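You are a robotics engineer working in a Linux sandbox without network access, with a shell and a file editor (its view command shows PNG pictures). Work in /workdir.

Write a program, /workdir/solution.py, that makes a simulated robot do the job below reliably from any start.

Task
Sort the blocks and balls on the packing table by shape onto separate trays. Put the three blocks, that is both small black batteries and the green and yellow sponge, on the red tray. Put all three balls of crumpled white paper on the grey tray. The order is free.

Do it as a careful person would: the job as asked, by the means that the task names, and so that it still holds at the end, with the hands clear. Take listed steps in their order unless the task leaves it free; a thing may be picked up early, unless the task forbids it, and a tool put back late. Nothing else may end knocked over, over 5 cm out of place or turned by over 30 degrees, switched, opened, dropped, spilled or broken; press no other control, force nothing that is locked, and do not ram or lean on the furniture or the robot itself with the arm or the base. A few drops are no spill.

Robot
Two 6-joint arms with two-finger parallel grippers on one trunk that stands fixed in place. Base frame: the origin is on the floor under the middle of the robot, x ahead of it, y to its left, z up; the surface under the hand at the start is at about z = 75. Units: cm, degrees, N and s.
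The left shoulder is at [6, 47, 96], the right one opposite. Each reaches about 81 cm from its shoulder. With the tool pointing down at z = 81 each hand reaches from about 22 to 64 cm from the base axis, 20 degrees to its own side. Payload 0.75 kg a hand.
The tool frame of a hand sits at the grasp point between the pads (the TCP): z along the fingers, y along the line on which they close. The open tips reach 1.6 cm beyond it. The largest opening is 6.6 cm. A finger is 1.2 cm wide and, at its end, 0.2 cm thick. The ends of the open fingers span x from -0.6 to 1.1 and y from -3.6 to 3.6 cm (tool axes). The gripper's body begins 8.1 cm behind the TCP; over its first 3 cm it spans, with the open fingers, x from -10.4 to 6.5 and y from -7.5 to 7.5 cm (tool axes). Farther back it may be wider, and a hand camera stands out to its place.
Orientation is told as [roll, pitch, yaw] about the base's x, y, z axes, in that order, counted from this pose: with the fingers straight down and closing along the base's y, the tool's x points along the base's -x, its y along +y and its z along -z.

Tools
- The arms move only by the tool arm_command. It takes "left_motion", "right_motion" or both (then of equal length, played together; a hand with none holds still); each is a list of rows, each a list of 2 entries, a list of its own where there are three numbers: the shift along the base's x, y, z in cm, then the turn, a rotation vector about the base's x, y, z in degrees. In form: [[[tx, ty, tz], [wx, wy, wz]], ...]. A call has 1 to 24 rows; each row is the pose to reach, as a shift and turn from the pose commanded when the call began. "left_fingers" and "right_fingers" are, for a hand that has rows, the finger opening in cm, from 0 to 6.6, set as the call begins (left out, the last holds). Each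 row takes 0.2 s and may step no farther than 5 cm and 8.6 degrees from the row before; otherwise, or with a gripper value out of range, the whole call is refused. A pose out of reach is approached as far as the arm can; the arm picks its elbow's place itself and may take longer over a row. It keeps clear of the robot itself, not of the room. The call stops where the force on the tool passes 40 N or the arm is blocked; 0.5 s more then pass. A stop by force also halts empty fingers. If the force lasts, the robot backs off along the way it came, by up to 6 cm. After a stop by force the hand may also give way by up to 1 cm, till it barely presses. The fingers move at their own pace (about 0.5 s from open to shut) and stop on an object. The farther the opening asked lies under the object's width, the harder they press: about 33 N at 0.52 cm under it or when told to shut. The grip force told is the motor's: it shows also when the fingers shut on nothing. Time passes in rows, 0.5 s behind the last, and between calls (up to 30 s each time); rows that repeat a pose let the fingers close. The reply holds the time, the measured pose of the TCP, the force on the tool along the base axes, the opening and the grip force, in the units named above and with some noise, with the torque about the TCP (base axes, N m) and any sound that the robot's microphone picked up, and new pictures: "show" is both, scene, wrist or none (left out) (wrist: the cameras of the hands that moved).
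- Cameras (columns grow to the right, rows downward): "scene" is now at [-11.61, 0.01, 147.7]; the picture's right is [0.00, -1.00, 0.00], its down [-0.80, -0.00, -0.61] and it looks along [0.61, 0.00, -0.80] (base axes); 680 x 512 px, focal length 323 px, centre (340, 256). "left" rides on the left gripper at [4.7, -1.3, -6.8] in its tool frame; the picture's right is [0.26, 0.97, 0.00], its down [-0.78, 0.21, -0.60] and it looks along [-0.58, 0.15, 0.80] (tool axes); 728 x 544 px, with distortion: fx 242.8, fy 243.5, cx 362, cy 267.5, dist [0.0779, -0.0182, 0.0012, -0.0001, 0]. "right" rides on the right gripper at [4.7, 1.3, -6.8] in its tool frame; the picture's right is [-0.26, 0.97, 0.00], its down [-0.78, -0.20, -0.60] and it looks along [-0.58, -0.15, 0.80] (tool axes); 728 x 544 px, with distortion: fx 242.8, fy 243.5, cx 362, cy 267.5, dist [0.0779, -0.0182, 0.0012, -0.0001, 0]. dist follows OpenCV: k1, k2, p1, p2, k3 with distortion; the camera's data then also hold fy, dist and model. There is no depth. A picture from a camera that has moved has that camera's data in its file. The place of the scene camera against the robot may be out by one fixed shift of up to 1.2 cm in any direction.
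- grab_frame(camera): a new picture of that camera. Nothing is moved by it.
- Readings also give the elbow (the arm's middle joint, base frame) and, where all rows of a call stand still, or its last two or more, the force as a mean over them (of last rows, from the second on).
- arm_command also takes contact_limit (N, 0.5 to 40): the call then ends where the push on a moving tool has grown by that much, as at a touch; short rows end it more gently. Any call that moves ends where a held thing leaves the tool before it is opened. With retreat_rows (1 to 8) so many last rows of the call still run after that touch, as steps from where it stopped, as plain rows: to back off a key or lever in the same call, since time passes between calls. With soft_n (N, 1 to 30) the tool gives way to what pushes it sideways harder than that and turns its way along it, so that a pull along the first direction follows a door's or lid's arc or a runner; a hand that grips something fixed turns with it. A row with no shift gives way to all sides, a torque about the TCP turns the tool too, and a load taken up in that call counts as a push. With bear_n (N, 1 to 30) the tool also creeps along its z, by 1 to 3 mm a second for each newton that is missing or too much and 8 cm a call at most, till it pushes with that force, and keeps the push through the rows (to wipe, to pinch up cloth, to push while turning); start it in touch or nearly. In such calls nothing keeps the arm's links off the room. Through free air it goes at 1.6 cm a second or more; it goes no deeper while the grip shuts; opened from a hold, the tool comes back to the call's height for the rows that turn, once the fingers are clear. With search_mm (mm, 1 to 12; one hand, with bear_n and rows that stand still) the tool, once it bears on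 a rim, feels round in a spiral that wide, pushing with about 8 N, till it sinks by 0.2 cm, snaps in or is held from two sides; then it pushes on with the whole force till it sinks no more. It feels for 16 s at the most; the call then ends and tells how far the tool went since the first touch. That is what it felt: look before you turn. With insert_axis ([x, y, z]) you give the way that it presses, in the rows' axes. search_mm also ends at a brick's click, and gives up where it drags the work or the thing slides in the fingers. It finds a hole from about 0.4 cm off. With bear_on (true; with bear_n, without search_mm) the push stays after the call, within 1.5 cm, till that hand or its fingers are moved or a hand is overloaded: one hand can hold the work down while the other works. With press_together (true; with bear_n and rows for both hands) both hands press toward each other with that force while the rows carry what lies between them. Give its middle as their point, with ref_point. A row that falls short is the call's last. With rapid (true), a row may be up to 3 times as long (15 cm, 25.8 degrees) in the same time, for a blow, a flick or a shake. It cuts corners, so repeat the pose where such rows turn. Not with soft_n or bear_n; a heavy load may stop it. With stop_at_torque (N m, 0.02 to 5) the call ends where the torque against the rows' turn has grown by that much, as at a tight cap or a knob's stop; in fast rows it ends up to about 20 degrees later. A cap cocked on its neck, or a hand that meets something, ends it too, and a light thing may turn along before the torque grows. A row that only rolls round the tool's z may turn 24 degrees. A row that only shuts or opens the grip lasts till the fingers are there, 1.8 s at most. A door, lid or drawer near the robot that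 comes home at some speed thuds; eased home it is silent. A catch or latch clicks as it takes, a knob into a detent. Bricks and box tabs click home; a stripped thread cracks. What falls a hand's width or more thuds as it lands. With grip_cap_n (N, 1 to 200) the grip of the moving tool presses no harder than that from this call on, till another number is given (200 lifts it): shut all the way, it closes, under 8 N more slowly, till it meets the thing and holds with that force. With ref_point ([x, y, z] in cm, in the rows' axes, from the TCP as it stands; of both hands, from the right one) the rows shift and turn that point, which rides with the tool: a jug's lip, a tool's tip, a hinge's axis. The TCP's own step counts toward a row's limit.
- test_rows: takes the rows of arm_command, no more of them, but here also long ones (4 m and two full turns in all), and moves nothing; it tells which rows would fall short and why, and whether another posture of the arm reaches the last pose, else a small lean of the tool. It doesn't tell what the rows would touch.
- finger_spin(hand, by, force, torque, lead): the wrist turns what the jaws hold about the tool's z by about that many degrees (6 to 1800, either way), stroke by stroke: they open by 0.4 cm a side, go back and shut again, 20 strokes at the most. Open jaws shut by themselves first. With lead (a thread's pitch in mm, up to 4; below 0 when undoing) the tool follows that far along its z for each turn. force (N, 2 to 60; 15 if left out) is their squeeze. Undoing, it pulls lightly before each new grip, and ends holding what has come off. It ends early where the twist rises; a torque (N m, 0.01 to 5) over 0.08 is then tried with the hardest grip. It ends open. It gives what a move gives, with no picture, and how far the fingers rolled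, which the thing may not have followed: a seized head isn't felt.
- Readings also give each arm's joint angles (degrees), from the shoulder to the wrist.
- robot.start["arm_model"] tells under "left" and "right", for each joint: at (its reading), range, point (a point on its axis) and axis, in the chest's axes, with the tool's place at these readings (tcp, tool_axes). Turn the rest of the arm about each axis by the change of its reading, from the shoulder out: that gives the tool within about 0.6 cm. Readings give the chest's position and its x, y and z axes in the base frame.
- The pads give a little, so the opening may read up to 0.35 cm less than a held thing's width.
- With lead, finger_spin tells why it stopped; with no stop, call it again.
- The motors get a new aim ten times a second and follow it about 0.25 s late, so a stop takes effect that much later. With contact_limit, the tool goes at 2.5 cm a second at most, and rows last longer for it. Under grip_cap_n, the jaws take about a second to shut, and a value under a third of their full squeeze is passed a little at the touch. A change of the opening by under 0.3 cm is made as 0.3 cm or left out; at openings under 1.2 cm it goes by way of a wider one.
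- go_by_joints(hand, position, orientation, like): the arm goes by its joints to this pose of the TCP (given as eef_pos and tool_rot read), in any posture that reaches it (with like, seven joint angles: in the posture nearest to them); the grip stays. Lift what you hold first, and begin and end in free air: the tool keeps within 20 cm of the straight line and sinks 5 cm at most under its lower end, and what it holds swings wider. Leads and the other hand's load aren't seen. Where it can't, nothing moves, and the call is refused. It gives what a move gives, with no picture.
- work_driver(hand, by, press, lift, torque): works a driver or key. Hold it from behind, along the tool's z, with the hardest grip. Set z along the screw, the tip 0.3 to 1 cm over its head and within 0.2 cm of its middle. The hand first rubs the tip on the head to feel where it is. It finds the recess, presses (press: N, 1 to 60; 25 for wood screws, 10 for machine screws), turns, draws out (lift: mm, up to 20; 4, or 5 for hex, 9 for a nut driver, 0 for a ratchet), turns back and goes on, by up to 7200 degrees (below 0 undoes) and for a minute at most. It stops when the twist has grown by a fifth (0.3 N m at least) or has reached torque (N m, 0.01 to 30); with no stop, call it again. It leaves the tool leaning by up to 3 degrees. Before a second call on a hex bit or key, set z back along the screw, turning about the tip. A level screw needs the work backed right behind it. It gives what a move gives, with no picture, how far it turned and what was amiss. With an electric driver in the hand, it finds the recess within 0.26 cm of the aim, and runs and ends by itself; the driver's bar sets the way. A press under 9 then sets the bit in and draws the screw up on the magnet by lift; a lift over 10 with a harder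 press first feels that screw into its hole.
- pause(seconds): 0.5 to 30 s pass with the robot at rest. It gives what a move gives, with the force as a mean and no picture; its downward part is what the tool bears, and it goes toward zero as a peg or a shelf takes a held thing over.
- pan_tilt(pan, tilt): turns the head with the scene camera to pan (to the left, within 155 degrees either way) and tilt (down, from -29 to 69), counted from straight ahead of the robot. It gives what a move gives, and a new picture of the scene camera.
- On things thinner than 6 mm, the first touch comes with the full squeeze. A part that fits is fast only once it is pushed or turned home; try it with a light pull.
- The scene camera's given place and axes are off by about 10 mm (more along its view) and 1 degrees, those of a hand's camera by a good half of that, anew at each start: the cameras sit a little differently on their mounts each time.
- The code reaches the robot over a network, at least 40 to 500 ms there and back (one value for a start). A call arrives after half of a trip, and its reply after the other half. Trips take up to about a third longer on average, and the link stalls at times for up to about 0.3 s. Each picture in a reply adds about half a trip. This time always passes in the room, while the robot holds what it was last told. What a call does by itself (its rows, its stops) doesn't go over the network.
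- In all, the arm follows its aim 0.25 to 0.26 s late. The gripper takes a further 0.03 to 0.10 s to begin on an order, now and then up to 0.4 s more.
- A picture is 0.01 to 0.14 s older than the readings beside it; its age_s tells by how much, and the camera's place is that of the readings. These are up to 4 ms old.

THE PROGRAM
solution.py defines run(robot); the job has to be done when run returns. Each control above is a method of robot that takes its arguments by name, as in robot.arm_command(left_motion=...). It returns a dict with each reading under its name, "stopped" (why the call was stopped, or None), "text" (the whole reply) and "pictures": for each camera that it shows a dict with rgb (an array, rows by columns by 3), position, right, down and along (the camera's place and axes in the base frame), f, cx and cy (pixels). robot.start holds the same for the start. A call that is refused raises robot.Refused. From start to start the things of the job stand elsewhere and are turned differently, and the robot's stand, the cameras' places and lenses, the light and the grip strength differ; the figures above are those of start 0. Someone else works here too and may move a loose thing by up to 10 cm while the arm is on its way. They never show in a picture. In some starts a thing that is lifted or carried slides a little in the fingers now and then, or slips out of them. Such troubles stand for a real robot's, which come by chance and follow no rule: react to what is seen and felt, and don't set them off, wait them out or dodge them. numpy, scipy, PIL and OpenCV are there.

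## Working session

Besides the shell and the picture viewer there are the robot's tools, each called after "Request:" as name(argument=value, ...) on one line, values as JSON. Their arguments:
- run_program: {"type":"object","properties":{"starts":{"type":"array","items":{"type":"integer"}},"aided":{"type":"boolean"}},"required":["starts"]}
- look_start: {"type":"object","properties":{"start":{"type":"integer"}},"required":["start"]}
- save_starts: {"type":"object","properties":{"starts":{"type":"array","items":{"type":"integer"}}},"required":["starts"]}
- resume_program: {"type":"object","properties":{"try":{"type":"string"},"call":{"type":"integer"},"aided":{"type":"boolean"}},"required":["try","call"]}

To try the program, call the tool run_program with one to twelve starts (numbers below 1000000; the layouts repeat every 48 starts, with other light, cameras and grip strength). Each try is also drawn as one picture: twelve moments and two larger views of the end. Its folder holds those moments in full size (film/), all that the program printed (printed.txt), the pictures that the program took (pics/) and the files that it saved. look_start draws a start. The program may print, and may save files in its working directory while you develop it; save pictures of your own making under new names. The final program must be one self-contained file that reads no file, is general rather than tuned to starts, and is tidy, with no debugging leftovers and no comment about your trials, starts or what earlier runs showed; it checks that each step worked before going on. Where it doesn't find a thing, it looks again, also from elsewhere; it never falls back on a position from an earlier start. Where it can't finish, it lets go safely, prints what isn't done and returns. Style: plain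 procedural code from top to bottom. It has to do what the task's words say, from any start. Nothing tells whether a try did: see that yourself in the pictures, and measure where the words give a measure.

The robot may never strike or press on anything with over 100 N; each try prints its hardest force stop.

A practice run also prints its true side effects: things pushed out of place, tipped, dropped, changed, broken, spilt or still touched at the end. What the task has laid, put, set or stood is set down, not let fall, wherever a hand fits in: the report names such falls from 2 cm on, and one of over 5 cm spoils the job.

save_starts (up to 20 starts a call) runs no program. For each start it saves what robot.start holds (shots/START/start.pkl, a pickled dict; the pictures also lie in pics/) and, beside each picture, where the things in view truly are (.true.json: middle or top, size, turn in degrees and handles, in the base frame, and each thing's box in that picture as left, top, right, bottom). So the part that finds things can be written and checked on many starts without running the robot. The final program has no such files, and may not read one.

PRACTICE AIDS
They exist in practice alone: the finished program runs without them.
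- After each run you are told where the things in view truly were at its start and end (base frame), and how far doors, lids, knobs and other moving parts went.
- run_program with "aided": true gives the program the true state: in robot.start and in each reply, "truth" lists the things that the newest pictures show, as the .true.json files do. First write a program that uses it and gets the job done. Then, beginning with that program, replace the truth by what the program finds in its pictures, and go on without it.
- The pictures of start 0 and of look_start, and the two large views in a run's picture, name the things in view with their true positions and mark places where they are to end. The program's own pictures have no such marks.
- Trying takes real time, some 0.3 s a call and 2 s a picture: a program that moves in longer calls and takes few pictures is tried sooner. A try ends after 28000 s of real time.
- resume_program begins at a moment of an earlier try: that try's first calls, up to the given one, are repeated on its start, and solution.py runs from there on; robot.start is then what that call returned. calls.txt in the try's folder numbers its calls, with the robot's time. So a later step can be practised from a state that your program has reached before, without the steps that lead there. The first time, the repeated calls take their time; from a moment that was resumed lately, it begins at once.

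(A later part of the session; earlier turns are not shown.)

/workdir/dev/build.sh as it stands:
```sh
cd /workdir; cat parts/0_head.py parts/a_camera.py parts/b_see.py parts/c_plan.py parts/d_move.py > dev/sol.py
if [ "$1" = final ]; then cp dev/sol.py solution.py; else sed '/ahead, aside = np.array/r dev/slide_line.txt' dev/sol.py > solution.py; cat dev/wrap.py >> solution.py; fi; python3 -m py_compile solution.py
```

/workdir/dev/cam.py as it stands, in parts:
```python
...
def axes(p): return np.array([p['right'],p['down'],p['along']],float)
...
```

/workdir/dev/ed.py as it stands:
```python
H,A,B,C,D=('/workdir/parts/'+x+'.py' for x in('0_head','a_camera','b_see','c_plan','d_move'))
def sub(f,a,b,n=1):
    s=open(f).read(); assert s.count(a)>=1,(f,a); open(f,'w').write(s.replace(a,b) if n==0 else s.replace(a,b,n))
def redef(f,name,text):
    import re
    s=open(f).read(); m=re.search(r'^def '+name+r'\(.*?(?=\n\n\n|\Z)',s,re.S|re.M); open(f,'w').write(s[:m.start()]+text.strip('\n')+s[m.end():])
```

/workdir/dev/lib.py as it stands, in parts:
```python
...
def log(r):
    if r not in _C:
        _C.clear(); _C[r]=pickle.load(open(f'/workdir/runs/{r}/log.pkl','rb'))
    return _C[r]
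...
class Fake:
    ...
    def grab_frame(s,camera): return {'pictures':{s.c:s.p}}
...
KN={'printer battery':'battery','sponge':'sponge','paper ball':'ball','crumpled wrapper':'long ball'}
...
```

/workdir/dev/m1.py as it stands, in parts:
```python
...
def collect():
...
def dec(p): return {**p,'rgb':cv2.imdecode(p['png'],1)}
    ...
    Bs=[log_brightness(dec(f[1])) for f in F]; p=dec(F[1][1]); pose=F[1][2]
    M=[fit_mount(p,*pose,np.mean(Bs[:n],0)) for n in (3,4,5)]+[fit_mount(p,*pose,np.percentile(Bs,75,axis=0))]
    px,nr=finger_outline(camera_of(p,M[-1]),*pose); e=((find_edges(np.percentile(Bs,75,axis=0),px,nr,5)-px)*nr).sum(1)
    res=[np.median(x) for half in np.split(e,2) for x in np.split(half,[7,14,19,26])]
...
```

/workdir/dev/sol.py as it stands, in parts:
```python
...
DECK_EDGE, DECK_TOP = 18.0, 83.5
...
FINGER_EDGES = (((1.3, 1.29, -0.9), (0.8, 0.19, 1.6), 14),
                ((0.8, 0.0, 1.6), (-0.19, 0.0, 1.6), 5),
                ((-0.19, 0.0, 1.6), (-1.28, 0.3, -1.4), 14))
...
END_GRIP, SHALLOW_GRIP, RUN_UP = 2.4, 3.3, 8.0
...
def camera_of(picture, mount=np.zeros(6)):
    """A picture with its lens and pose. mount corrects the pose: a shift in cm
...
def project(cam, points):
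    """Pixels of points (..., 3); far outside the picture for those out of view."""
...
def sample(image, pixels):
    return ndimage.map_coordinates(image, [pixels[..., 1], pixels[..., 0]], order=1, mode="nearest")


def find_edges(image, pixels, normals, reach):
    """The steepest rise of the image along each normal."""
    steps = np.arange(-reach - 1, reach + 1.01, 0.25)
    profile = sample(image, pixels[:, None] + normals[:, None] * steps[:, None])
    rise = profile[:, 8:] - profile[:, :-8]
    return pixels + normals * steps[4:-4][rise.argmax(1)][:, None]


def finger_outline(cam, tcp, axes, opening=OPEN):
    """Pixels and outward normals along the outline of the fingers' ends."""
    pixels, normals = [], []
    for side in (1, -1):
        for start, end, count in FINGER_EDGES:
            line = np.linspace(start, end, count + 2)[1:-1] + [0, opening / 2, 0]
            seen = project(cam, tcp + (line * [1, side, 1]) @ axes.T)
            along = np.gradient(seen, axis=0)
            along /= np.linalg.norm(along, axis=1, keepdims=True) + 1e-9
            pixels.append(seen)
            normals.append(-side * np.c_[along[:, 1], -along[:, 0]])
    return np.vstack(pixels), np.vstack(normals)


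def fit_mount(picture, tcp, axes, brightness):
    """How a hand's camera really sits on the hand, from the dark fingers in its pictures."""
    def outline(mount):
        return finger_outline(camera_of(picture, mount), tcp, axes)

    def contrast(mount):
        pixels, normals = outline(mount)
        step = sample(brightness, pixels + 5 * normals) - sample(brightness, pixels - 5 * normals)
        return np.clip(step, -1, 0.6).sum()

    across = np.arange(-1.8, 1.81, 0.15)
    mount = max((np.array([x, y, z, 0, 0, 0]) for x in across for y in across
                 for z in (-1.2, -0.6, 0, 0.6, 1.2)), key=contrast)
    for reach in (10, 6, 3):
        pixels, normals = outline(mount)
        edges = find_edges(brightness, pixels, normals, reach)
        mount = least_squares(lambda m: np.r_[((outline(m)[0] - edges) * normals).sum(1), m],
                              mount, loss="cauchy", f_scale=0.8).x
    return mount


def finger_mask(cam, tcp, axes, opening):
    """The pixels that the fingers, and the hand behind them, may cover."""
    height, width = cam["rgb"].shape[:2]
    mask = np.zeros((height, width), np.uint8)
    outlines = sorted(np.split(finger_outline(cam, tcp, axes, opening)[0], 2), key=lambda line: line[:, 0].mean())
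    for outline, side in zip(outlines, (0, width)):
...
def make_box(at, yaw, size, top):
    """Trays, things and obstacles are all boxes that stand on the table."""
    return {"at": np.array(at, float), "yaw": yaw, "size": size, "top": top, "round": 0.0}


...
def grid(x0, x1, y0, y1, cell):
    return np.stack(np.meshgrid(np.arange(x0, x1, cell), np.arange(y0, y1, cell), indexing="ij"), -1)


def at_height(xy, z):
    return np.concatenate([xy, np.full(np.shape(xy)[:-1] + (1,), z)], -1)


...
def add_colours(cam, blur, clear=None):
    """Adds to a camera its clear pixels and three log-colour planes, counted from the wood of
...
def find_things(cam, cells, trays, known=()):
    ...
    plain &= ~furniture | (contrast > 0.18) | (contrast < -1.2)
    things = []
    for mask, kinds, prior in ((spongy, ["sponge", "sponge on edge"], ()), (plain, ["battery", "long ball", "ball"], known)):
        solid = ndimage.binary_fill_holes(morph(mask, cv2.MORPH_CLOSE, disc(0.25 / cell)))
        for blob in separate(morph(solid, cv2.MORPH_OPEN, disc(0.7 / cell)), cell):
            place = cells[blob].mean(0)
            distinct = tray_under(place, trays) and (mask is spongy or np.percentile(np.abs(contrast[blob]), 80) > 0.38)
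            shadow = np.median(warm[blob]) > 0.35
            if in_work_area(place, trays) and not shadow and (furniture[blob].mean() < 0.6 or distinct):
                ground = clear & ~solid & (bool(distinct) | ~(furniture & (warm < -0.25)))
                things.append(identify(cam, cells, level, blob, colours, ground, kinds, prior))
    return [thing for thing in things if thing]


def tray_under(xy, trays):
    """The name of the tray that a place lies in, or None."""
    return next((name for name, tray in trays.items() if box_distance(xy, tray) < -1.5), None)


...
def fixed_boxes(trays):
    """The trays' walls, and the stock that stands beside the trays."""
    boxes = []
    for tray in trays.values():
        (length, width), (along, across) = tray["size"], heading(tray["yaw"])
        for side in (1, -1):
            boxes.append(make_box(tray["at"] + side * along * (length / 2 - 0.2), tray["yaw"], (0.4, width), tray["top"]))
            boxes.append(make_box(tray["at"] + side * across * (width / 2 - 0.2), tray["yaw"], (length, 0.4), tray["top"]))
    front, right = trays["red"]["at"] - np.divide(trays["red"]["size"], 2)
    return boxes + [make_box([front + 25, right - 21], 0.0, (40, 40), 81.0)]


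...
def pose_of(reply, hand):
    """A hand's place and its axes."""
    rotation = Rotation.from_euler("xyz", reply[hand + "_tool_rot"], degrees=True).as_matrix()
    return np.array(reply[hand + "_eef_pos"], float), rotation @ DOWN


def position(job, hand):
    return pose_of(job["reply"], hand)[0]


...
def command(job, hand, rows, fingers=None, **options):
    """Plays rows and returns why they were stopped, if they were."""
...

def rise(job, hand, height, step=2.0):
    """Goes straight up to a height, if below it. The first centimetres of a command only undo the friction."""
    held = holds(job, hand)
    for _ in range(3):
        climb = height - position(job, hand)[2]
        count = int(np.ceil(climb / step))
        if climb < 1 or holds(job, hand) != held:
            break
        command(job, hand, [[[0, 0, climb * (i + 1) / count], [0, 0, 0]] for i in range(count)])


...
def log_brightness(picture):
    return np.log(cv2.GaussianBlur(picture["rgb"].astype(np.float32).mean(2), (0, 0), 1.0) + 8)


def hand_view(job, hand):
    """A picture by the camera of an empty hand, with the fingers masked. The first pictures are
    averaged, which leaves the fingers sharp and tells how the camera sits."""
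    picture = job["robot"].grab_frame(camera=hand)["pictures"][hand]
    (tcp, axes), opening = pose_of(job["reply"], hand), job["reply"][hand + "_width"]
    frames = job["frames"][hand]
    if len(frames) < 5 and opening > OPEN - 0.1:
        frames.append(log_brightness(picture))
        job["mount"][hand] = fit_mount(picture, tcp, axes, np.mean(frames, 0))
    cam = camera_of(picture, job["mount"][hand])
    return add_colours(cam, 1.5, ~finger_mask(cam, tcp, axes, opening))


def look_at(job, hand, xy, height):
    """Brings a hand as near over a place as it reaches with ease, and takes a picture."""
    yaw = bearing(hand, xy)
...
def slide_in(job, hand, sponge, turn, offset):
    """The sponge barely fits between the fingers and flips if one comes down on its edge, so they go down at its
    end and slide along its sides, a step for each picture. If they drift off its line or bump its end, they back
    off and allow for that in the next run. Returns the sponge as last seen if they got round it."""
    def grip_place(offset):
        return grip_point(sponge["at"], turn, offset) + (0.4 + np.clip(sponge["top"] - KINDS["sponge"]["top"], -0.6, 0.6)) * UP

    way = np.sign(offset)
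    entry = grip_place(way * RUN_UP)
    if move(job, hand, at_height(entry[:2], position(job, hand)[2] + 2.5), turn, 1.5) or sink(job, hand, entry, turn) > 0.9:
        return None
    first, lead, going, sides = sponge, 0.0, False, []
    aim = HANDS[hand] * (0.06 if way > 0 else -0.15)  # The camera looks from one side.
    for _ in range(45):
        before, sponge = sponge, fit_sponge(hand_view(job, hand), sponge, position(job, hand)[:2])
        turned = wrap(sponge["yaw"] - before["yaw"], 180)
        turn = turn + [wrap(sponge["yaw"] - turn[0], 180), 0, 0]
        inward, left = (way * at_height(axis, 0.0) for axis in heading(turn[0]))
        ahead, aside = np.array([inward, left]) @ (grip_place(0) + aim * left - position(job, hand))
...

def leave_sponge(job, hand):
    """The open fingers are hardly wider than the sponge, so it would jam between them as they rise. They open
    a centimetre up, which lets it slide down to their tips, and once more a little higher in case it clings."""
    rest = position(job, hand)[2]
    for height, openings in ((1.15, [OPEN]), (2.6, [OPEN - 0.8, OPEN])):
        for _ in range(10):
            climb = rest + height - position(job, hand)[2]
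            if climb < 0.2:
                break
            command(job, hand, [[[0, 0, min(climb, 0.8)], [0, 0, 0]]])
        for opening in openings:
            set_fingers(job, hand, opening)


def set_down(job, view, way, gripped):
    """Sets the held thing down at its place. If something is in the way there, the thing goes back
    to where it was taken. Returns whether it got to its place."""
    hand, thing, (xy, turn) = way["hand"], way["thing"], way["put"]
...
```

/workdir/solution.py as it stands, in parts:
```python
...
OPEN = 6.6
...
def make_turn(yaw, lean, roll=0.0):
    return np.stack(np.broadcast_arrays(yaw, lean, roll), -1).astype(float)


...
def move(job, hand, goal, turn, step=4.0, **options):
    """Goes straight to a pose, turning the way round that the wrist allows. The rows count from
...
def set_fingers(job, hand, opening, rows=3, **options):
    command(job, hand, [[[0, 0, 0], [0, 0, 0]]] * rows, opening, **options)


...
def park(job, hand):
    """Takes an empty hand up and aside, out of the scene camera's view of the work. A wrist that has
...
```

```bash
cd /workdir && cat > /tmp/q.py <<'E'
import re,glob,ast
import numpy as np
R=[]
for f in sorted(glob.glob('/workdir/runs/02[4-9]*/trace.txt')+glob.glob('/workdir/runs/03*/trace.txt')):
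    w=None; on=False
    for l in open(f):
        m=re.match(r'  #(\d+) ([lr]) .* w (\S+) ',l)
        if m: w=float(m[3])
        if l.startswith('PLAN'):
            on='sponge' in l; last=None; b=d=0; w0=None
            if on: lean=ast.literal_eval(l[l.index('grip')+5:l.index(' put')])[1]
        if on and l.startswith('SLIDE'):
            v=ast.literal_eval(l[l.index('['):l.index(']')+1]); w0=w0 or w
            if last and v[0]>last[0]+.5:
                if last[5]>.34: b+=1
                else: d+=1
            last=v
        if on and l.startswith('TAKE') and w0: R.append((w0,lean,b,d,'None' not in l,f[14:26]))
for r in sorted(R): print(*r)
E
python3 /tmp/q.py | column -c 200; cat dev/x3.py
```

```text
_rng=np.random.default_rng(int(_LOG and 0 or 0))
def plan(view):
    s=[t for t in view['todo'] if t['kind']=='sponge']
    if not s: return None
    thing=s[0]; thing['tried']=[]; boxes=obstacles(view,thing); rng=np.random.default_rng(int(1000*abs(thing['at']).sum()))
    for _ in range(200):
        hand=rng.choice(list(HANDS)); offset=-END_GRIP if rng.random()<0.02 else END_GRIP
        costs,turns=grip_options(hand,offset,thing,boxes); i=rng.integers(5,23) if offset>0 else rng.integers(3,7)
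        if costs[i]>2.5+(LEANS[i]/22)**2: continue
        xy,turn,cost=put_options(hand,offset,'sponge',grid(30,43,-24,25,2.).reshape(-1,2),np.arange(-180,180,15),boxes,3.5)
        ok=np.nonzero(cost<3)[0]
        if not len(ok): continue
        j=rng.choice(ok); t=turn[j].copy(); t[1]=max(LEANS[i]+rng.uniform(0,8),0)
        if not strain(hand,at_height(short_of(xy[j],t[0],offset),CARRY_HEIGHT),t)<1: continue
        w={"thing":thing,"hand":str(hand),"offset":offset,"cost":costs[i],"floor":0.0,"via":(hand,offset),"grip":turns[i],"put":(xy[j],t)}
        _say('PLAN',f"{_th(thing)} {hand} o{offset} twist {wrap(turns[i][0]-bearing(hand,thing['at'])):.0f} grip {_r(w['grip'],0)} put {_r(w['put'][0])} {_r(w['put'][1],0)}"); return w
ROUNDS=9bash: column: command not found
Exception ignored on flushing sys.stdout:
BrokenPipeError: [Errno 32] Broken pipe
```

```bash
cd /workdir && python3 /tmp/q.py | sed 's/_start/:/; s/True/+/; s/False/-/' | paste - - - -
```

```text
6.54 -2.0 0 0 + 028:4/t	6.54 24.0 2 7 - 028:4/t	6.54 32.0 1 0 + 028:4/t	6.54 32.0 3 2 - 028:4/t
6.55 -2.0 3 2 + 026:9/t	6.55 0.0 0 0 + 028:30/	6.55 0.0 0 0 + 029:37/	6.55 0.0 5 0 - 030:106
6.55 2.0 0 0 + 026:9/t	6.55 2.0 2 1 + 028:35/	6.55 4.0 1 1 + 029:40/	6.55 30.0 0 0 + 028:30/
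6.56 10.0 0 0 + 028:27/	6.57 -2.0 4 0 + 026:9/t	6.57 0.0 0 0 + 030:135	6.57 0.0 2 0 + 026:9/t
6.57 24.0 2 3 + 030:121	6.57 26.0 4 4 - 030:121	6.58 -4.0 0 0 + 026:9/t	6.58 -2.0 1 0 + 026:2/t
6.58 0.0 0 0 + 026:9/t	6.58 0.0 0 0 + 027:53/	6.58 0.0 1 0 + 026:2/t	6.58 0.0 3 0 + 028:28/
6.59 -4.0 1 0 + 026:30/	6.59 -4.0 3 0 + 026:2/t	6.59 -2.0 0 0 + 029:19/	6.59 0.0 1 0 + 026:2/t
6.59 0.0 1 0 + 026:30/	6.59 0.0 2 0 + 026:30/	6.59 0.0 2 0 + 026:30/	6.59 0.0 3 0 + 026:30/
6.59 2.0 0 0 + 026:2/t	6.59 2.0 3 0 + 026:30/	6.59 4.0 2 0 + 026:30/	6.59 4.0 2 0 + 026:30/
6.59 6.0 2 0 + 027:75/	6.59 8.0 0 0 - 026:2/t	6.59 8.0 0 0 + 026:2/t	6.59 10.0 0 0 + 026:30/
6.59 12.0 0 0 + 026:2/t	6.59 12.0 0 0 + 026:2/t	6.6 -2.0 2 0 + 030:97/	6.6 0.0 0 0 + 026:9/t
6.6 0.0 0 0 + 028:33/	6.6 0.0 0 0 + 030:108	6.6 0.0 3 0 - 030:106	6.6 2.0 3 5 - 030:106
6.6 10.0 0 0 + 027:53/	6.6 10.0 2 1 + 026:9/t	6.6 20.0 4 3 - 030:106	6.6 22.0 1 1 + 026:9/t
6.6 24.0 3 3 + 030:135	6.6 28.0 0 0 + 029:15/	6.6 28.0 0 0 + 030:134	6.6 28.0 0 1 + 030:15/
6.6 28.0 3 5 - 029:15/	6.6 30.0 0 0 + 030:96/	6.6 34.0 0 0 + 027:53/	6.61 -2.0 0 0 + 027:60/
6.61 0.0 0 0 + 027:60/	6.61 0.0 2 0 + 027:60/	6.61 2.0 0 0 + 027:60/	6.61 8.0 0 0 + 027:60/
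6.61 10.0 1 1 + 029:34/	6.61 20.0 0 0 + 029:45/		
```

```bash
cd /workdir && cat > /tmp/q.py <<'E'
exec(open('/workdir/dev/lib.py').read())
import os
seen=set()
for r in sorted(os.listdir('runs'))[-16:]:
    T={}
    for n,k,d in log(r)[:20]:
        for t in d.get('truth',[]): T.setdefault(t['name'],t)
    g=np.array((T['grey tray'].get('top') or T['grey tray']['centre'])[:2])
    print(r,*[(n,np.round(np.array((T[n].get('top') or T[n]['centre'])[:2])-g,1).tolist()) for n in('red tray','mailer box','blue bin','parcel scale') if n in T])
    for n,t in T.items():
        if n not in seen and n not in KN: seen.add(n); print('   ',n,np.round(np.array((t.get('top') or t['centre'])[:2])-g,1),t.get('size'),t.get('yaw'),t.get('foot_top_z'))
E
python3 /tmp/q.py
cat > dev/x5.py <<'E'

def sort_things(job):
    park(job,'right'); o=[]
    for x in (5.5,5.5,5.5,5.8,5.8,6.2,6.2,4,4,0,0,5.5,5.8,6.2):
        for rows in (1,3):
            set_fingers(job,'right',x); a=job['reply']['right_width']
            set_fingers(job,'right',6.6,rows); b=job['reply']['right_width']
            set_fingers(job,'right',6.6,2); o.append(f"{x}/{rows}:{a}>{b}>{job['reply']['right_width']}")
    print(*o)
    for x in (5.5,5.5,5.5,4,4):
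        set_fingers(job,'right',0,6,grip_cap_n=20); set_fingers(job,'right',x); move(job,'right',np.array([40,-20,95.]),make_turn(60,10),fingers=OPEN); b=job['reply']['right_width']
        set_fingers(job,'right',6.6,2); c=job['reply']['right_width']; set_fingers(job,'right',5.8); set_fingers(job,'right',6.6); print(x,b,c,job['reply']['right_width']); park(job,'right')
    return []
E
sh dev/build.sh; cat dev/x5.py >> solution.py
```

```text
028_start35 ('red tray', [2.0, -21.5]) ('mailer box', [2.9, -50.7]) ('parcel scale', [1.5, 35.0])
    red tray [  2.  -21.5] [21.0, 33.0] -90.0 None
    grey tray [0. 0.] [19.0, 23.0] -90.0 None
    mailer box left flap [  2.7 -36.9] None None None
    green pass sticker [-8.  13.6] [3.6, 3.6, 0.0] -90.0 [75.0, 75.1]
    sticker sheet [-3. 14.] [7.0, 16.0, 0.0] -86.0 [75.0, 75.0]
    long wrapped lamp [  2.6 -43.8] [5.1, 17.0, 4.2] -89.0 [75.3, 79.5]
    parcel scale [ 1.5 35. ] [23.0, 28.0, 1.8] -90.0 [75.0, 76.8]
    short wrapped lamp [  1.3 -48.8] [4.4, 13.4, 4.2] -88.0 [75.3, 79.5]
    mailer box right flap [  3.7 -63.9] None None None
    mailer box [  2.9 -50.7] [20.0, 18.2, 6.0] -88.0 [75.0, 81.0]
    marker pen [13.  15.5] [13.5, 2.0, 1.8] -70.0 [75.0, 76.8]
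    parcel scale tare button [-9.2 27.5] None None None
028_start4 ('red tray', [2.0, -21.5]) ('mailer box', [2.9, -50.7]) ('blue bin', [6.9, -84.7]) ('parcel scale', [1.5, 35.0])
    blue bin [  6.9 -84.7] [26.1, 39.5, 13.0] -96.0 [75.0, 88.0]
029_start15 ('red tray', [4.9, -25.0]) ('mailer box', [2.9, -50.7]) ('parcel scale', [1.5, 35.0])
029_start19 ('red tray', [3.3, -25.1]) ('mailer box', [3.0, -50.7]) ('blue bin', [7.0, -84.7]) ('parcel scale', [1.5, 35.0])
029_start34 ('red tray', [2.9, -25.2]) ('mailer box', [2.9, -50.7]) ('parcel scale', [1.5, 35.0])
029_start37 ('red tray', [-4.4, -27.6]) ('mailer box', [3.0, -50.7]) ('parcel scale', [1.5, 35.0])
029_start40 ('red tray', [2.1, -24.0]) ('mailer box', [2.9, -50.7]) ('parcel scale', [1.5, 35.0])
029_start45 ('red tray', [4.0, -26.0]) ('mailer box', [2.9, -50.7]) ('parcel scale', [1.5, 35.0])
030_start106 ('red tray', [2.0, -21.5]) ('mailer box', [3.0, -50.7]) ('parcel scale', [1.5, 35.0])
030_start108 ('red tray', [2.0, -21.5]) ('mailer box', [2.9, -50.7]) ('blue bin', [6.9, -84.7]) ('parcel scale', [1.5, 35.0])
030_start121 ('red tray', [2.0, -21.5]) ('mailer box', [3.0, -50.7]) ('parcel scale', [1.5, 35.0])
030_start134 ('red tray', [7.1, -24.7]) ('mailer box', [3.0, -50.7]) ('parcel scale', [1.5, 35.0])
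030_start135 ('red tray', [2.0, -21.5]) ('mailer box', [2.9, -50.7]) ('parcel scale', [1.5, 35.0])
030_start15 ('red tray', [4.9, -25.0]) ('mailer box', [2.9, -50.7]) ('parcel scale', [1.5, 35.0])
030_start96 ('red tray', [2.0, -21.5]) ('mailer box', [3.0, -50.7]) ('parcel scale', [1.5, 35.0])
030_start97 ('red tray', [2.0, -21.5]) ('mailer box', [3.0, -50.7]) ('parcel scale', [1.5, 35.0])
```

Request:
run_program(starts=[106,121], aided=true)

```text
start 106: the program ran to its end; ended at 195 s after 120 calls; force stops 0; side effects: none; picture: runs/031_start106/film.png
truly, at the start (base frame, cm): printer battery middle [29.2, -15.0, 76.5], turned -150.0 degrees; red tray top [65.0, 0.0, 75.3], turned -90.0 degrees; printer battery middle [42.7, 11.4, 76.5], turned -46.0 degrees; sponge middle [47.7, -18.9, 76.6]; crumpled wrapper middle [35.3, 26.8, 77.0], turned -103.0 degrees; grey tray top [63.0, 21.5, 75.4], turned -90.0 degrees; paper ball middle [33.2, 12.6, 77.2], turned -146.0 degrees; paper ball middle [29.4, 38.4, 77.2], turned -32.0 degrees; green pass sticker middle [55.0, 35.1, 75.1], turned -90.0 degrees; green pass sticker middle [60.0, 35.5, 75.1], turned -80.0 degrees; sticker sheet middle [60.0, 35.5, 75.0], turned -86.0 degrees; parcel scale tare button middle [53.7, 49.1, 76.9], slid to -0.0 (shut 0.0, open 0.2); grey tray middle [63.0, 21.5, 76.5], turned -90.0 degrees; green pass sticker middle [65.0, 35.8, 75.1], turned -70.0 degrees; parcel scale middle [64.5, 56.5, 75.9], turned -90.0 degrees; marker pen middle [76.0, 37.0, 75.9], turned -70.0 degrees
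truly, at the end (base frame, cm): printer battery middle [29.2, -15.0, 76.5], turned -150.0 degrees; red tray top [65.0, 0.0, 75.3], turned -90.0 degrees; printer battery middle [42.7, 11.4, 76.5], turned -46.0 degrees; sponge middle [47.7, -18.9, 76.6]; crumpled wrapper middle [35.3, 26.8, 77.0], turned -103.0 degrees; grey tray top [63.0, 21.5, 75.4], turned -90.0 degrees; paper ball middle [33.2, 12.6, 77.2], turned -146.0 degrees; paper ball middle [29.4, 38.4, 77.2], turned -32.0 degrees; green pass sticker middle [55.0, 35.1, 75.1], turned -90.0 degrees; green pass sticker middle [60.0, 35.5, 75.1], turned -80.0 degrees; sticker sheet middle [60.0, 35.5, 75.0], turned -86.0 degrees; parcel scale tare button middle [53.7, 49.1, 76.9], slid to -0.0 (shut 0.0, open 0.2); grey tray middle [63.0, 21.5, 76.5], turned -90.0 degrees; green pass sticker middle [65.0, 35.8, 75.1], turned -70.0 degrees; parcel scale middle [64.5, 56.5, 75.9], turned -90.0 degrees; mailer box right flap middle [66.7, -42.4, 82.6], turned to 152.0 degrees (shut 0.0, open 180.0)
truly, parts that move: parcel scale tare button slides from 0 (shut) to 2 (open) mm: -0 at the start, -0 to -0 on the way, -0 at the end; mailer box left flap turns from 0 (shut) to 180 (open) degrees: 180.1 at the start, 180.1 to 180.1 on the way, 180.1 at the end; mailer box right flap turns from 0 (shut) to 180 (open) degrees: 152 at the start, 152 to 152 on the way, 152 at the end
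5.5/1:5.5>6.6>6.6 5.5/3:5.5>6.6>6.6 5.5/1:5.5>6.6>6.6 5.5/3:5.5>6.6>6.6 5.5/1:5.5>6.6>6.6 5.5/3:5.5>6.6>6.6 5.8/1:5.8>6.6>6.6 5.8/3:5.8>6.6>6.6 5.8/1:5.8>6.6>6.6 5.8/3:5.8>6.6>6.6 6.2/1:6.21>6.6>6.6 6.2/3:6.21>6.6>6.6 6.2/1:6.21>6.6>6.6 6.2/3:6.21>6.6>6.6 4/1:4.0>6.6>6.6 4/3:4.0>6.6>6.6 4/1:4.0>6.6>6.6 4/3:4.0>6.6>6.6 0/1:0.0>6.6>6.6 0/3:0.0>6.6>6.6 0/1:0.0>6.6>6.6 0/3:0.0>6.6>6.6 5.5/1:5.5>6.6>6.6 5.5/3:5.5>6.6>6.6 5.8/1:5.8>6.6>6.6 5.8/3:5.8>6.6>6.6 6.2/1:6.21>6.6>6.6 6.2/3:6.21>6.6>6.6
5.5 6.58 6.58 6.6
5.5 6.6 6.6 6.6
5.5 6.6 6.6 6.6
4 6.6 6.6 6.6
4 6.6 6.6 6.6
Done: the blocks are on the red tray, the balls on the grey tray.

start 121: the program ran to its end; ended at 175 s after 120 calls; force stops 0; side effects: none; picture: runs/031_start121/film.png
truly, at the start (base frame, cm): printer battery middle [29.8, -3.8, 76.5], turned -94.0 degrees; red tray top [65.0, 0.0, 75.3], turned -90.0 degrees; printer battery middle [30.4, 16.0, 76.5], turned -158.0 degrees; sponge middle [29.2, -21.7, 76.6]; crumpled wrapper middle [45.4, 36.0, 77.0], turned 87.0 degrees; grey tray top [63.0, 21.5, 75.4], turned -90.0 degrees; paper ball middle [33.1, 4.0, 77.2], turned 73.0 degrees; paper ball middle [36.3, 40.9, 77.2], turned -128.0 degrees; green pass sticker middle [55.0, 35.1, 75.1], turned -90.0 degrees; parcel scale tare button middle [53.7, 49.1, 76.9], slid to -0.0 (shut 0.0, open 0.2); green pass sticker middle [60.0, 35.5, 75.1], turned -80.0 degrees; sticker sheet middle [60.0, 35.5, 75.0], turned -86.0 degrees; green pass sticker middle [65.0, 35.8, 75.1], turned -70.0 degrees; grey tray middle [63.0, 21.5, 76.5], turned -90.0 degrees; parcel scale middle [64.5, 56.5, 75.9], turned -90.0 degrees; marker pen middle [76.0, 37.0, 75.9], turned -70.0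 degrees
truly, at the end (base frame, cm): printer battery middle [29.8, -3.8, 76.5], turned -94.0 degrees; red tray top [65.0, 0.0, 75.3], turned -90.0 degrees; printer battery middle [30.4, 16.0, 76.5], turned -158.0 degrees; sponge middle [29.2, -21.7, 76.6]; crumpled wrapper middle [45.4, 36.0, 77.0], turned 87.0 degrees; grey tray top [63.0, 21.5, 75.4], turned -90.0 degrees; paper ball middle [33.1, 4.0, 77.2], turned 73.0 degrees; paper ball middle [36.3, 40.9, 77.2], turned -128.0 degrees; green pass sticker middle [55.0, 35.1, 75.1], turned -90.0 degrees; parcel scale tare button middle [53.7, 49.1, 76.9], slid to -0.0 (shut 0.0, open 0.2); green pass sticker middle [60.0, 35.5, 75.1], turned -80.0 degrees; sticker sheet middle [60.0, 35.5, 75.0], turned -86.0 degrees; green pass sticker middle [65.0, 35.8, 75.1], turned -70.0 degrees; grey tray middle [63.0, 21.5, 76.5], turned -90.0 degrees; parcel scale middle [64.5, 56.5, 75.9], turned -90.0 degrees; mailer box right flap middle [66.7, -42.4, 82.6], turned to 152.0 degrees (shut 0.0, open 180.0)
truly, parts that move: parcel scale tare button slides from 0 (shut) to 2 (open) mm: -0 at the start, -0 to -0 on the way, -0 at the end; mailer box right flap turns from 0 (shut) to 180 (open) degrees: 152 at the start, 152 to 152 on the way, 152 at the end; mailer box left flap turns from 0 (shut) to 180 (open) degrees: 180.1 at the start, 180.1 to 180.1 on the way, 180.1 at the end
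5.5/1:5.5>6.59>6.59 5.5/3:5.5>6.59>6.59 5.5/1:5.5>6.59>6.59 5.5/3:5.5>6.59>6.59 5.5/1:5.5>6.59>6.59 5.5/3:5.5>6.59>6.59 5.8/1:5.8>6.59>6.59 5.8/3:5.8>6.59>6.59 5.8/1:5.8>6.59>6.59 5.8/3:5.8>6.59>6.59 6.2/1:6.2>6.59>6.59 6.2/3:6.2>6.59>6.59 6.2/1:6.2>6.59>6.59 6.2/3:6.2>6.59>6.59 4/1:4.0>6.59>6.59 4/3:4.0>6.59>6.59 4/1:4.0>6.59>6.59 4/3:4.0>6.59>6.59 0/1:0.0>6.59>6.59 0/3:0.0>6.59>6.59 0/1:0.0>6.59>6.59 0/3:0.0>6.59>6.59 5.5/1:5.5>6.59>6.59 5.5/3:5.5>6.59>6.59 5.8/1:5.8>6.59>6.59 5.8/3:5.8>6.59>6.59 6.2/1:6.2>6.59>6.59 6.2/3:6.2>6.59>6.59
5.5 6.59 6.59 6.59
5.5 6.59 6.59 6.57
5.5 6.59 6.59 6.59
4 6.59 6.59 6.59
4 6.59 6.59 6.59
Done: the blocks are on the red tray, the balls on the grey tray.
```

```bash
cd /workdir && cat > /tmp/e.py <<'E'
exec(open('/workdir/dev/ed.py').read())
redef(A,'finger_outline','''
def finger_outline(cam, tcp, axes, opening=OPEN):
    """Pixels and outward normals along the outline of the fingers' ends."""
    pixels, normals = [], []
    for side in (1, -1):
        for start, end, count in FINGER_EDGES:
            line = np.linspace(start, end, count + 2)[1:-1] + [0, opening / 2, 0]
            seen = project(cam, tcp + (line * [1, side, 1]) @ axes.T)
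            along = np.gradient(seen, axis=-2)
            along /= np.linalg.norm(along, axis=-1, keepdims=True) + 1e-9
            pixels.append(seen)
            normals.append(along[..., ::-1] * [-side, side])
    return np.concatenate(pixels, -2), np.concatenate(normals, -2)
''')
redef(A,'fit_mount','''
def fit_mount(picture, tcp, axes, brightness):
    """How a hand's camera really sits on the hand, from the dark fingers in its pictures."""
    def outline(mount):
        return finger_outline(camera_of(picture, mount), tcp, axes)

    def contrast(pixels, normals, reach):
        step = sample(brightness, pixels + reach * normals) - sample(brightness, pixels - reach * normals)
        return np.clip(step, -1, 0.5).sum(-1)

    def refined(mount):
        for reach in (7, 5, 3):
            pixels, normals = outline(mount)
            edges = find_edges(brightness, pixels, normals, reach)
            mount = least_squares(lambda m: np.r_[((outline(m)[0] - edges) * normals).sum(1), m],
                                  mount, loss="cauchy", f_scale=0.8).x
        return mount

    cam, mounts = camera_of(picture), []
    for depth in np.arange(-3, 3.1, 0.5):
        shifts = at_height(grid(-2, 2, -2, 2, 0.12).reshape(-1, 2), depth)
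        scores = contrast(*finger_outline({**cam, "at": cam["at"] + shifts[:, None] @ cam["axes"]}, tcp, axes), 4)
        mounts.append((scores.max(), np.r_[shifts[scores.argmax()], 0, 0, 0]))
    mounts = [refined(mount) for _, mount in sorted(mounts, key=lambda pair: -pair[0])[:4]]
    return max(mounts, key=lambda mount: contrast(*outline(mount), 2))
''')
redef(D,'hand_view','''
def hand_view(job, hand):
    """A picture by the camera of an empty hand, with the fingers masked. The first pictures are averaged, which leaves
    the fingers sharp and tells how the camera sits. The hand creeps after a move, so its place is read anew."""
    start, opening = job["robot"].start, job["reply"][hand + "_width"]
    first, (tcp, axes) = start["pictures"][hand], pose_of(start, hand)
    picture = job["robot"].grab_frame(camera=hand)["pictures"][hand]
    frames = job["frames"][hand]
    if len(frames) < 5 and opening > OPEN - 0.03:
        frames.append(log_brightness(picture))
        job["mount"][hand] = fit_mount(first, tcp, axes, np.mean(frames, 0))
    then, now = (camera_of(shot, job["mount"][hand]) for shot in (first, picture))
    job["reply"] = {**job["reply"], hand + "_eef_pos": now["at"] + then["axes"] @ (tcp - then["at"]) @ now["axes"]}
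    return add_colours(now, 1.5, ~finger_mask(then, tcp, axes, opening))
''')
sub(D,'''    way = np.sign(offset)
    entry = grip_place(way * RUN_UP)
''','''    way = np.sign(offset)
    entry = grip_place(way * RUN_UP)
    open_wide(job, hand)
''')
sub(D,'''def rise(job''','''def open_wide(job, hand):
    """Fingers that open on the move or against a thing may stop short; a short stroke at rest takes them all the way."""
    for opening in (OPEN - 0.8, OPEN):
        set_fingers(job, hand, opening)


def rise(job''')
redef(D,'leave_sponge','''
def leave_sponge(job, hand):
    """The open fingers are hardly wider than the sponge, so it would jam between them as they rise. They open
    a centimetre up, which lets it slide down to their tips, and once more a little higher in case it clings."""
    def creep_up(height):
        for _ in range(10):
            climb = height - position(job, hand)[2]
            if climb < 0.2:
                break
            command(job, hand, [[[0, 0, min(climb, 0.8)], [0, 0, 0]]])

    rest = position(job, hand)[2]
    creep_up(rest + 1.15)
    set_fingers(job, hand, OPEN)
    creep_up(rest + 2.6)
    open_wide(job, hand)
''')
redef(B,'in_work_area','''
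def stock_front(trays):
    """Where the stock begins that stands to the right of the trays."""
    return trays["grey"]["at"][0] - 7.5


def in_work_area(xy, trays):
    """Whether a place is in a tray or on the free table before the trays and what stands beside them."""
    grey = trays["grey"]
    front = grey["at"][0] - grey["size"][0] / 2 + 0.5 if xy[1] > grey["at"][1] - 12 else stock_front(trays)
    return (DECK_EDGE < xy[0] < front and abs(xy[1]) < 58) or tray_under(xy, trays) is not None
''')
sub(C,'''    front, right = trays["red"]["at"] - np.divide(trays["red"]["size"], 2)
    return boxes + [make_box([front + 25, right - 21], 0.0, (40, 40), 81.0)]''','''    right = trays["red"]["at"][1] - trays["red"]["size"][1] / 2
    return boxes + [make_box([stock_front(trays) + 20, right - 21], 0.0, (40, 40), 81.0)]''')
E
python3 /tmp/e.py; sh dev/build.sh; cat > dev/m2.py <<'E'
__name__='x'
exec(open('/workdir/dev/m1.py').read())
for n,((s,h),(r,F)) in enumerate(collect().items()):
    if n%2!=int(sys.argv[1]): continue
    Bs=[log_brightness(dec(f[1])) for f in F[:5]]; p=dec(F[0][1]); pose=F[0][2]; t=time.time()
    M=np.array([fit_mount(p,*pose,np.mean(Bs[:n],0)) for n in (2,3,5)])
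    print(s,h[0],M[-1],np.abs(M[:2]-M[2]).max(0),f'{(time.time()-t)/3:.1f}')
E
python3 dev/m2.py 0 > /tmp/o1 & python3 dev/m2.py 1 > /tmp/o2; wait; cat /tmp/o1 /tmp/o2 | tr -s ' '
```

```text
14 l [ 0.43 -0.65 -0.81 -0.2 -0.1 -0.12] [0.04 0.02 0.01 0.1 0.23 0.05] 0.8
17 l [ 0.04 -0.17 0.16 -0.07 0.12 0.04] [0.02 0.01 0.01 0.04 0.09 0.03] 0.8
27 l [ 0.21 0.36 -0.17 0.27 -0.48 -0.09] [0.03 0. 0.01 0.04 0.18 0.02] 0.9
30 l [ 0. -0.09 -0.34 0.44 0.01 0.12] [0.04 0.02 0.02 0.14 0.18 0.07] 0.5
4 l [ 0.51 -0.1 -0.06 0.1 -0.3 0.37] [0.1 0.01 0.03 0.15 0.55 0.11] 0.6
9 l [-0.26 -0.19 0.27 -0.51 0.08 0.22] [0.05 0.01 0.01 0.12 0.25 0.01] 0.6
12 r [ 0.23 0.06 0.38 0.07 0.25 -0.3 ] [0.03 0.03 0.01 0.21 0.16 0.02] 0.6
2 l [ 0.44 -0.63 -0.92 -0.2 -0.26 0.66] [0.01 0. 0.01 0.02 0.03 0.03] 0.7
60 r [-0.1 0.59 -0.29 -0.07 0.29 0.15] [0.01 0.04 0.01 0.22 0.08 0.05] 0.8
28 l [-0.48 0.27 -0.56 0.17 0.1 -0.28] [0.02 0.02 0.02 0.06 0.1 0.07] 0.6
33 l [ 0.42 0.69 -0.42 0.02 -0.47 -0.55] [0.01 0.01 0.01 0.07 0.07 0.03] 0.5
35 l [-0.24 -0.18 -0.31 0.03 -0.14 0.04] [0.02 0.02 0.01 0.1 0.1 0.01] 0.5
15 l [-0.04 0.35 0.98 -0.02 -0.64 -0.29] [0.01 0. 0.01 0.04 0.04 0.01] 0.5
19 l [ 0.26 0.7 0.29 -0.09 -0.26 0.05] [0.01 0.03 0. 0.21 0.06 0.04] 0.5
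34 l [ 0.1 0.06 -0.45 0.18 -0.1 -0.47] [0.07 0.02 0.01 0.14 0.36 0.07] 0.6
37 l [-0.15 0.07 -0.42 0.29 0.19 -0.4 ] [0.04 0.01 0.02 0.11 0.23 0.06] 0.5
40 l [ 0.45 -0.05 -0.05 0.23 -0.6 -0.28] [0.09 0.06 0.01 0.38 0.45 0.02] 0.5
45 l [ 0.09 -0.47 1.28 -0.04 -0.6 0.21] [0.02 0.01 0.01 0.13 0.15 0.02] 0.6
106 l [ 0.65 0.14 -0.94 -0.46 -0.26 -0.23] [0.05 0.02 0.02 0.07 0.28 0.08] 0.6
108 l [ 0.77 0.1 0. 0.99 0.07 -0.56] [0.02 0.02 0. 0.13 0.1 0.03] 0.6
121 l [ 0.01 -0.03 -0.71 -0.05 -0.02 -0.34] [0.02 0. 0.02 0.03 0.07 0.01] 0.7
134 l [-0.5 0.47 0.88 -0.53 -0.57 0.33] [0.01 0. 0.01 0.03 0.04 0.02] 0.9
135 l [-0.32 -0.3 0.37 -0.62 -0.32 0.32] [0.02 0.02 0. 0.18 0.14 0.05] 1.0
96 l [ 0.06 -0.56 0.05 -0.31 -0.01 0.17] [0.02 0.01 0.01 0.1 0.09 0.09] 0.9
97 l [ 0.91 0.43 0.41 -0.33 -0.04 0.03] [0.05 0.04 0.01 0.32 0.29 0.06] 0.9
14 r [-0.2 0.88 -0.78 -0.18 0.29 0.24] [0.04 0.01 0. 0.05 0.21 0.03] 0.5
17 r [0.27 0.2 0.82 0.67 0.08 0.23] [0.03 0.02 0.02 0.05 0.18 0.03] 0.6
27 r [ 0.8 0.76 -0.34 0.17 0.32 -0.02] [0.01 0.03 0.02 0.12 0.05 0.02] 0.6
30 r [ 0.11 -0.45 -0.34 0.39 0.2 0.24] [0.02 0.08 0.02 0.47 0.1 0.14] 0.9
4 r [ 0.16 0.25 0.45 0.12 0.33 -0.77] [0.03 0.01 0.02 0.21 0.11 0.05] 1.0
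9 r [-0.24 0.34 -0.87 0.21 0.58 -0.03] [0.03 0.04 0.03 0.2 0.2 0.06] 0.9
2 r [ 0.19 -0.47 0.43 0.22 0.56 -0.51] [0.03 0.03 0.01 0.26 0.16 0.07] 0.9
53 r [-0.19 0.13 1.63 -0.03 -0.35 -0.06] [0.02 0.01 0.01 0.1 0.1 0.03] 0.5
75 r [ 0.51 -0.39 -0.08 -0.11 0.45 -0.35] [0.02 0.01 0.01 0.06 0.11 0.02] 0.5
28 r [ 0.33 -0.03 -0.42 0.31 0.01 -0.39] [0.02 0. 0.01 0.04 0.08 0.03] 0.5
33 r [ 0.06 0.24 -0.49 0.16 0.32 -0.04] [0.02 0.04 0.01 0.24 0.14 0.1 ] 0.5
35 r [ 0.4 -0.09 0.49 -0.3 0.84 0.3 ] [0.03 0.01 0.03 0.17 0.15 0.05] 0.5
15 r [ 0.3 0.57 -0.4 0.28 0.3 -0.62] [0.02 0. 0.01 0.05 0.09 0.05] 0.5
19 r [-0.07 -0.21 -0.78 -0.34 0.84 -0.1 ] [0.02 0.03 0.01 0.19 0.05 0.04] 0.5
34 r [-0.57 0.36 0.51 0.23 0. -0.11] [0.05 0.01 0. 0.09 0.29 0.01] 0.6
37 r [ 0.42 -0.31 0.87 -0.38 0.51 -0.84] [0.02 0. 0.01 0.04 0.12 0.03] 0.6
40 r [ 0.13 0.63 1.44 0.26 0.43 -0.93] [0.01 0.01 0.01 0.04 0.05 0.03] 0.6
45 r [-0.4 -0.03 0.39 -0.62 0.3 0.34] [0.05 0.02 0.02 0.13 0.32 0.07] 0.6
106 r [ 0.33 -0.22 -0.36 -0.11 0.37 -0.33] [0.01 0.05 0.01 0.29 0.11 0.12] 0.5
108 r [ 0.17 0.42 1.11 0.15 0.09 -0.16] [0.07 0.01 0.01 0.14 0.41 0.1 ] 0.5
121 r [-0.29 0.02 -1.99 0.27 0.16 0.18] [0.04 0.02 0. 0.12 0.19 0.06] 0.5
134 r [ 0.5 0.29 0.48 0.71 0.31 -0.3 ] [0.01 0.01 0. 0.13 0.05 0.04] 0.5
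135 r [ 0.18 -0.37 -0.28 -0.19 0.94 0.22] [0.02 0.02 0. 0.13 0.14 0.06] 0.7
96 r [-0.11 0.21 -1.04 0. 0.65 -0.54] [0.02 0.01 0.01 0.02 0.13 0.08] 0.8
97 r [ 0.06 -0.84 0.55 0. 0.47 0.12] [0.04 0.02 0.02 0.06 0.26 0.05] 0.6
```

```bash
cd /workdir && sh dev/build.sh && cat dev/x3.py >> solution.py
```

```text
(no output)
```

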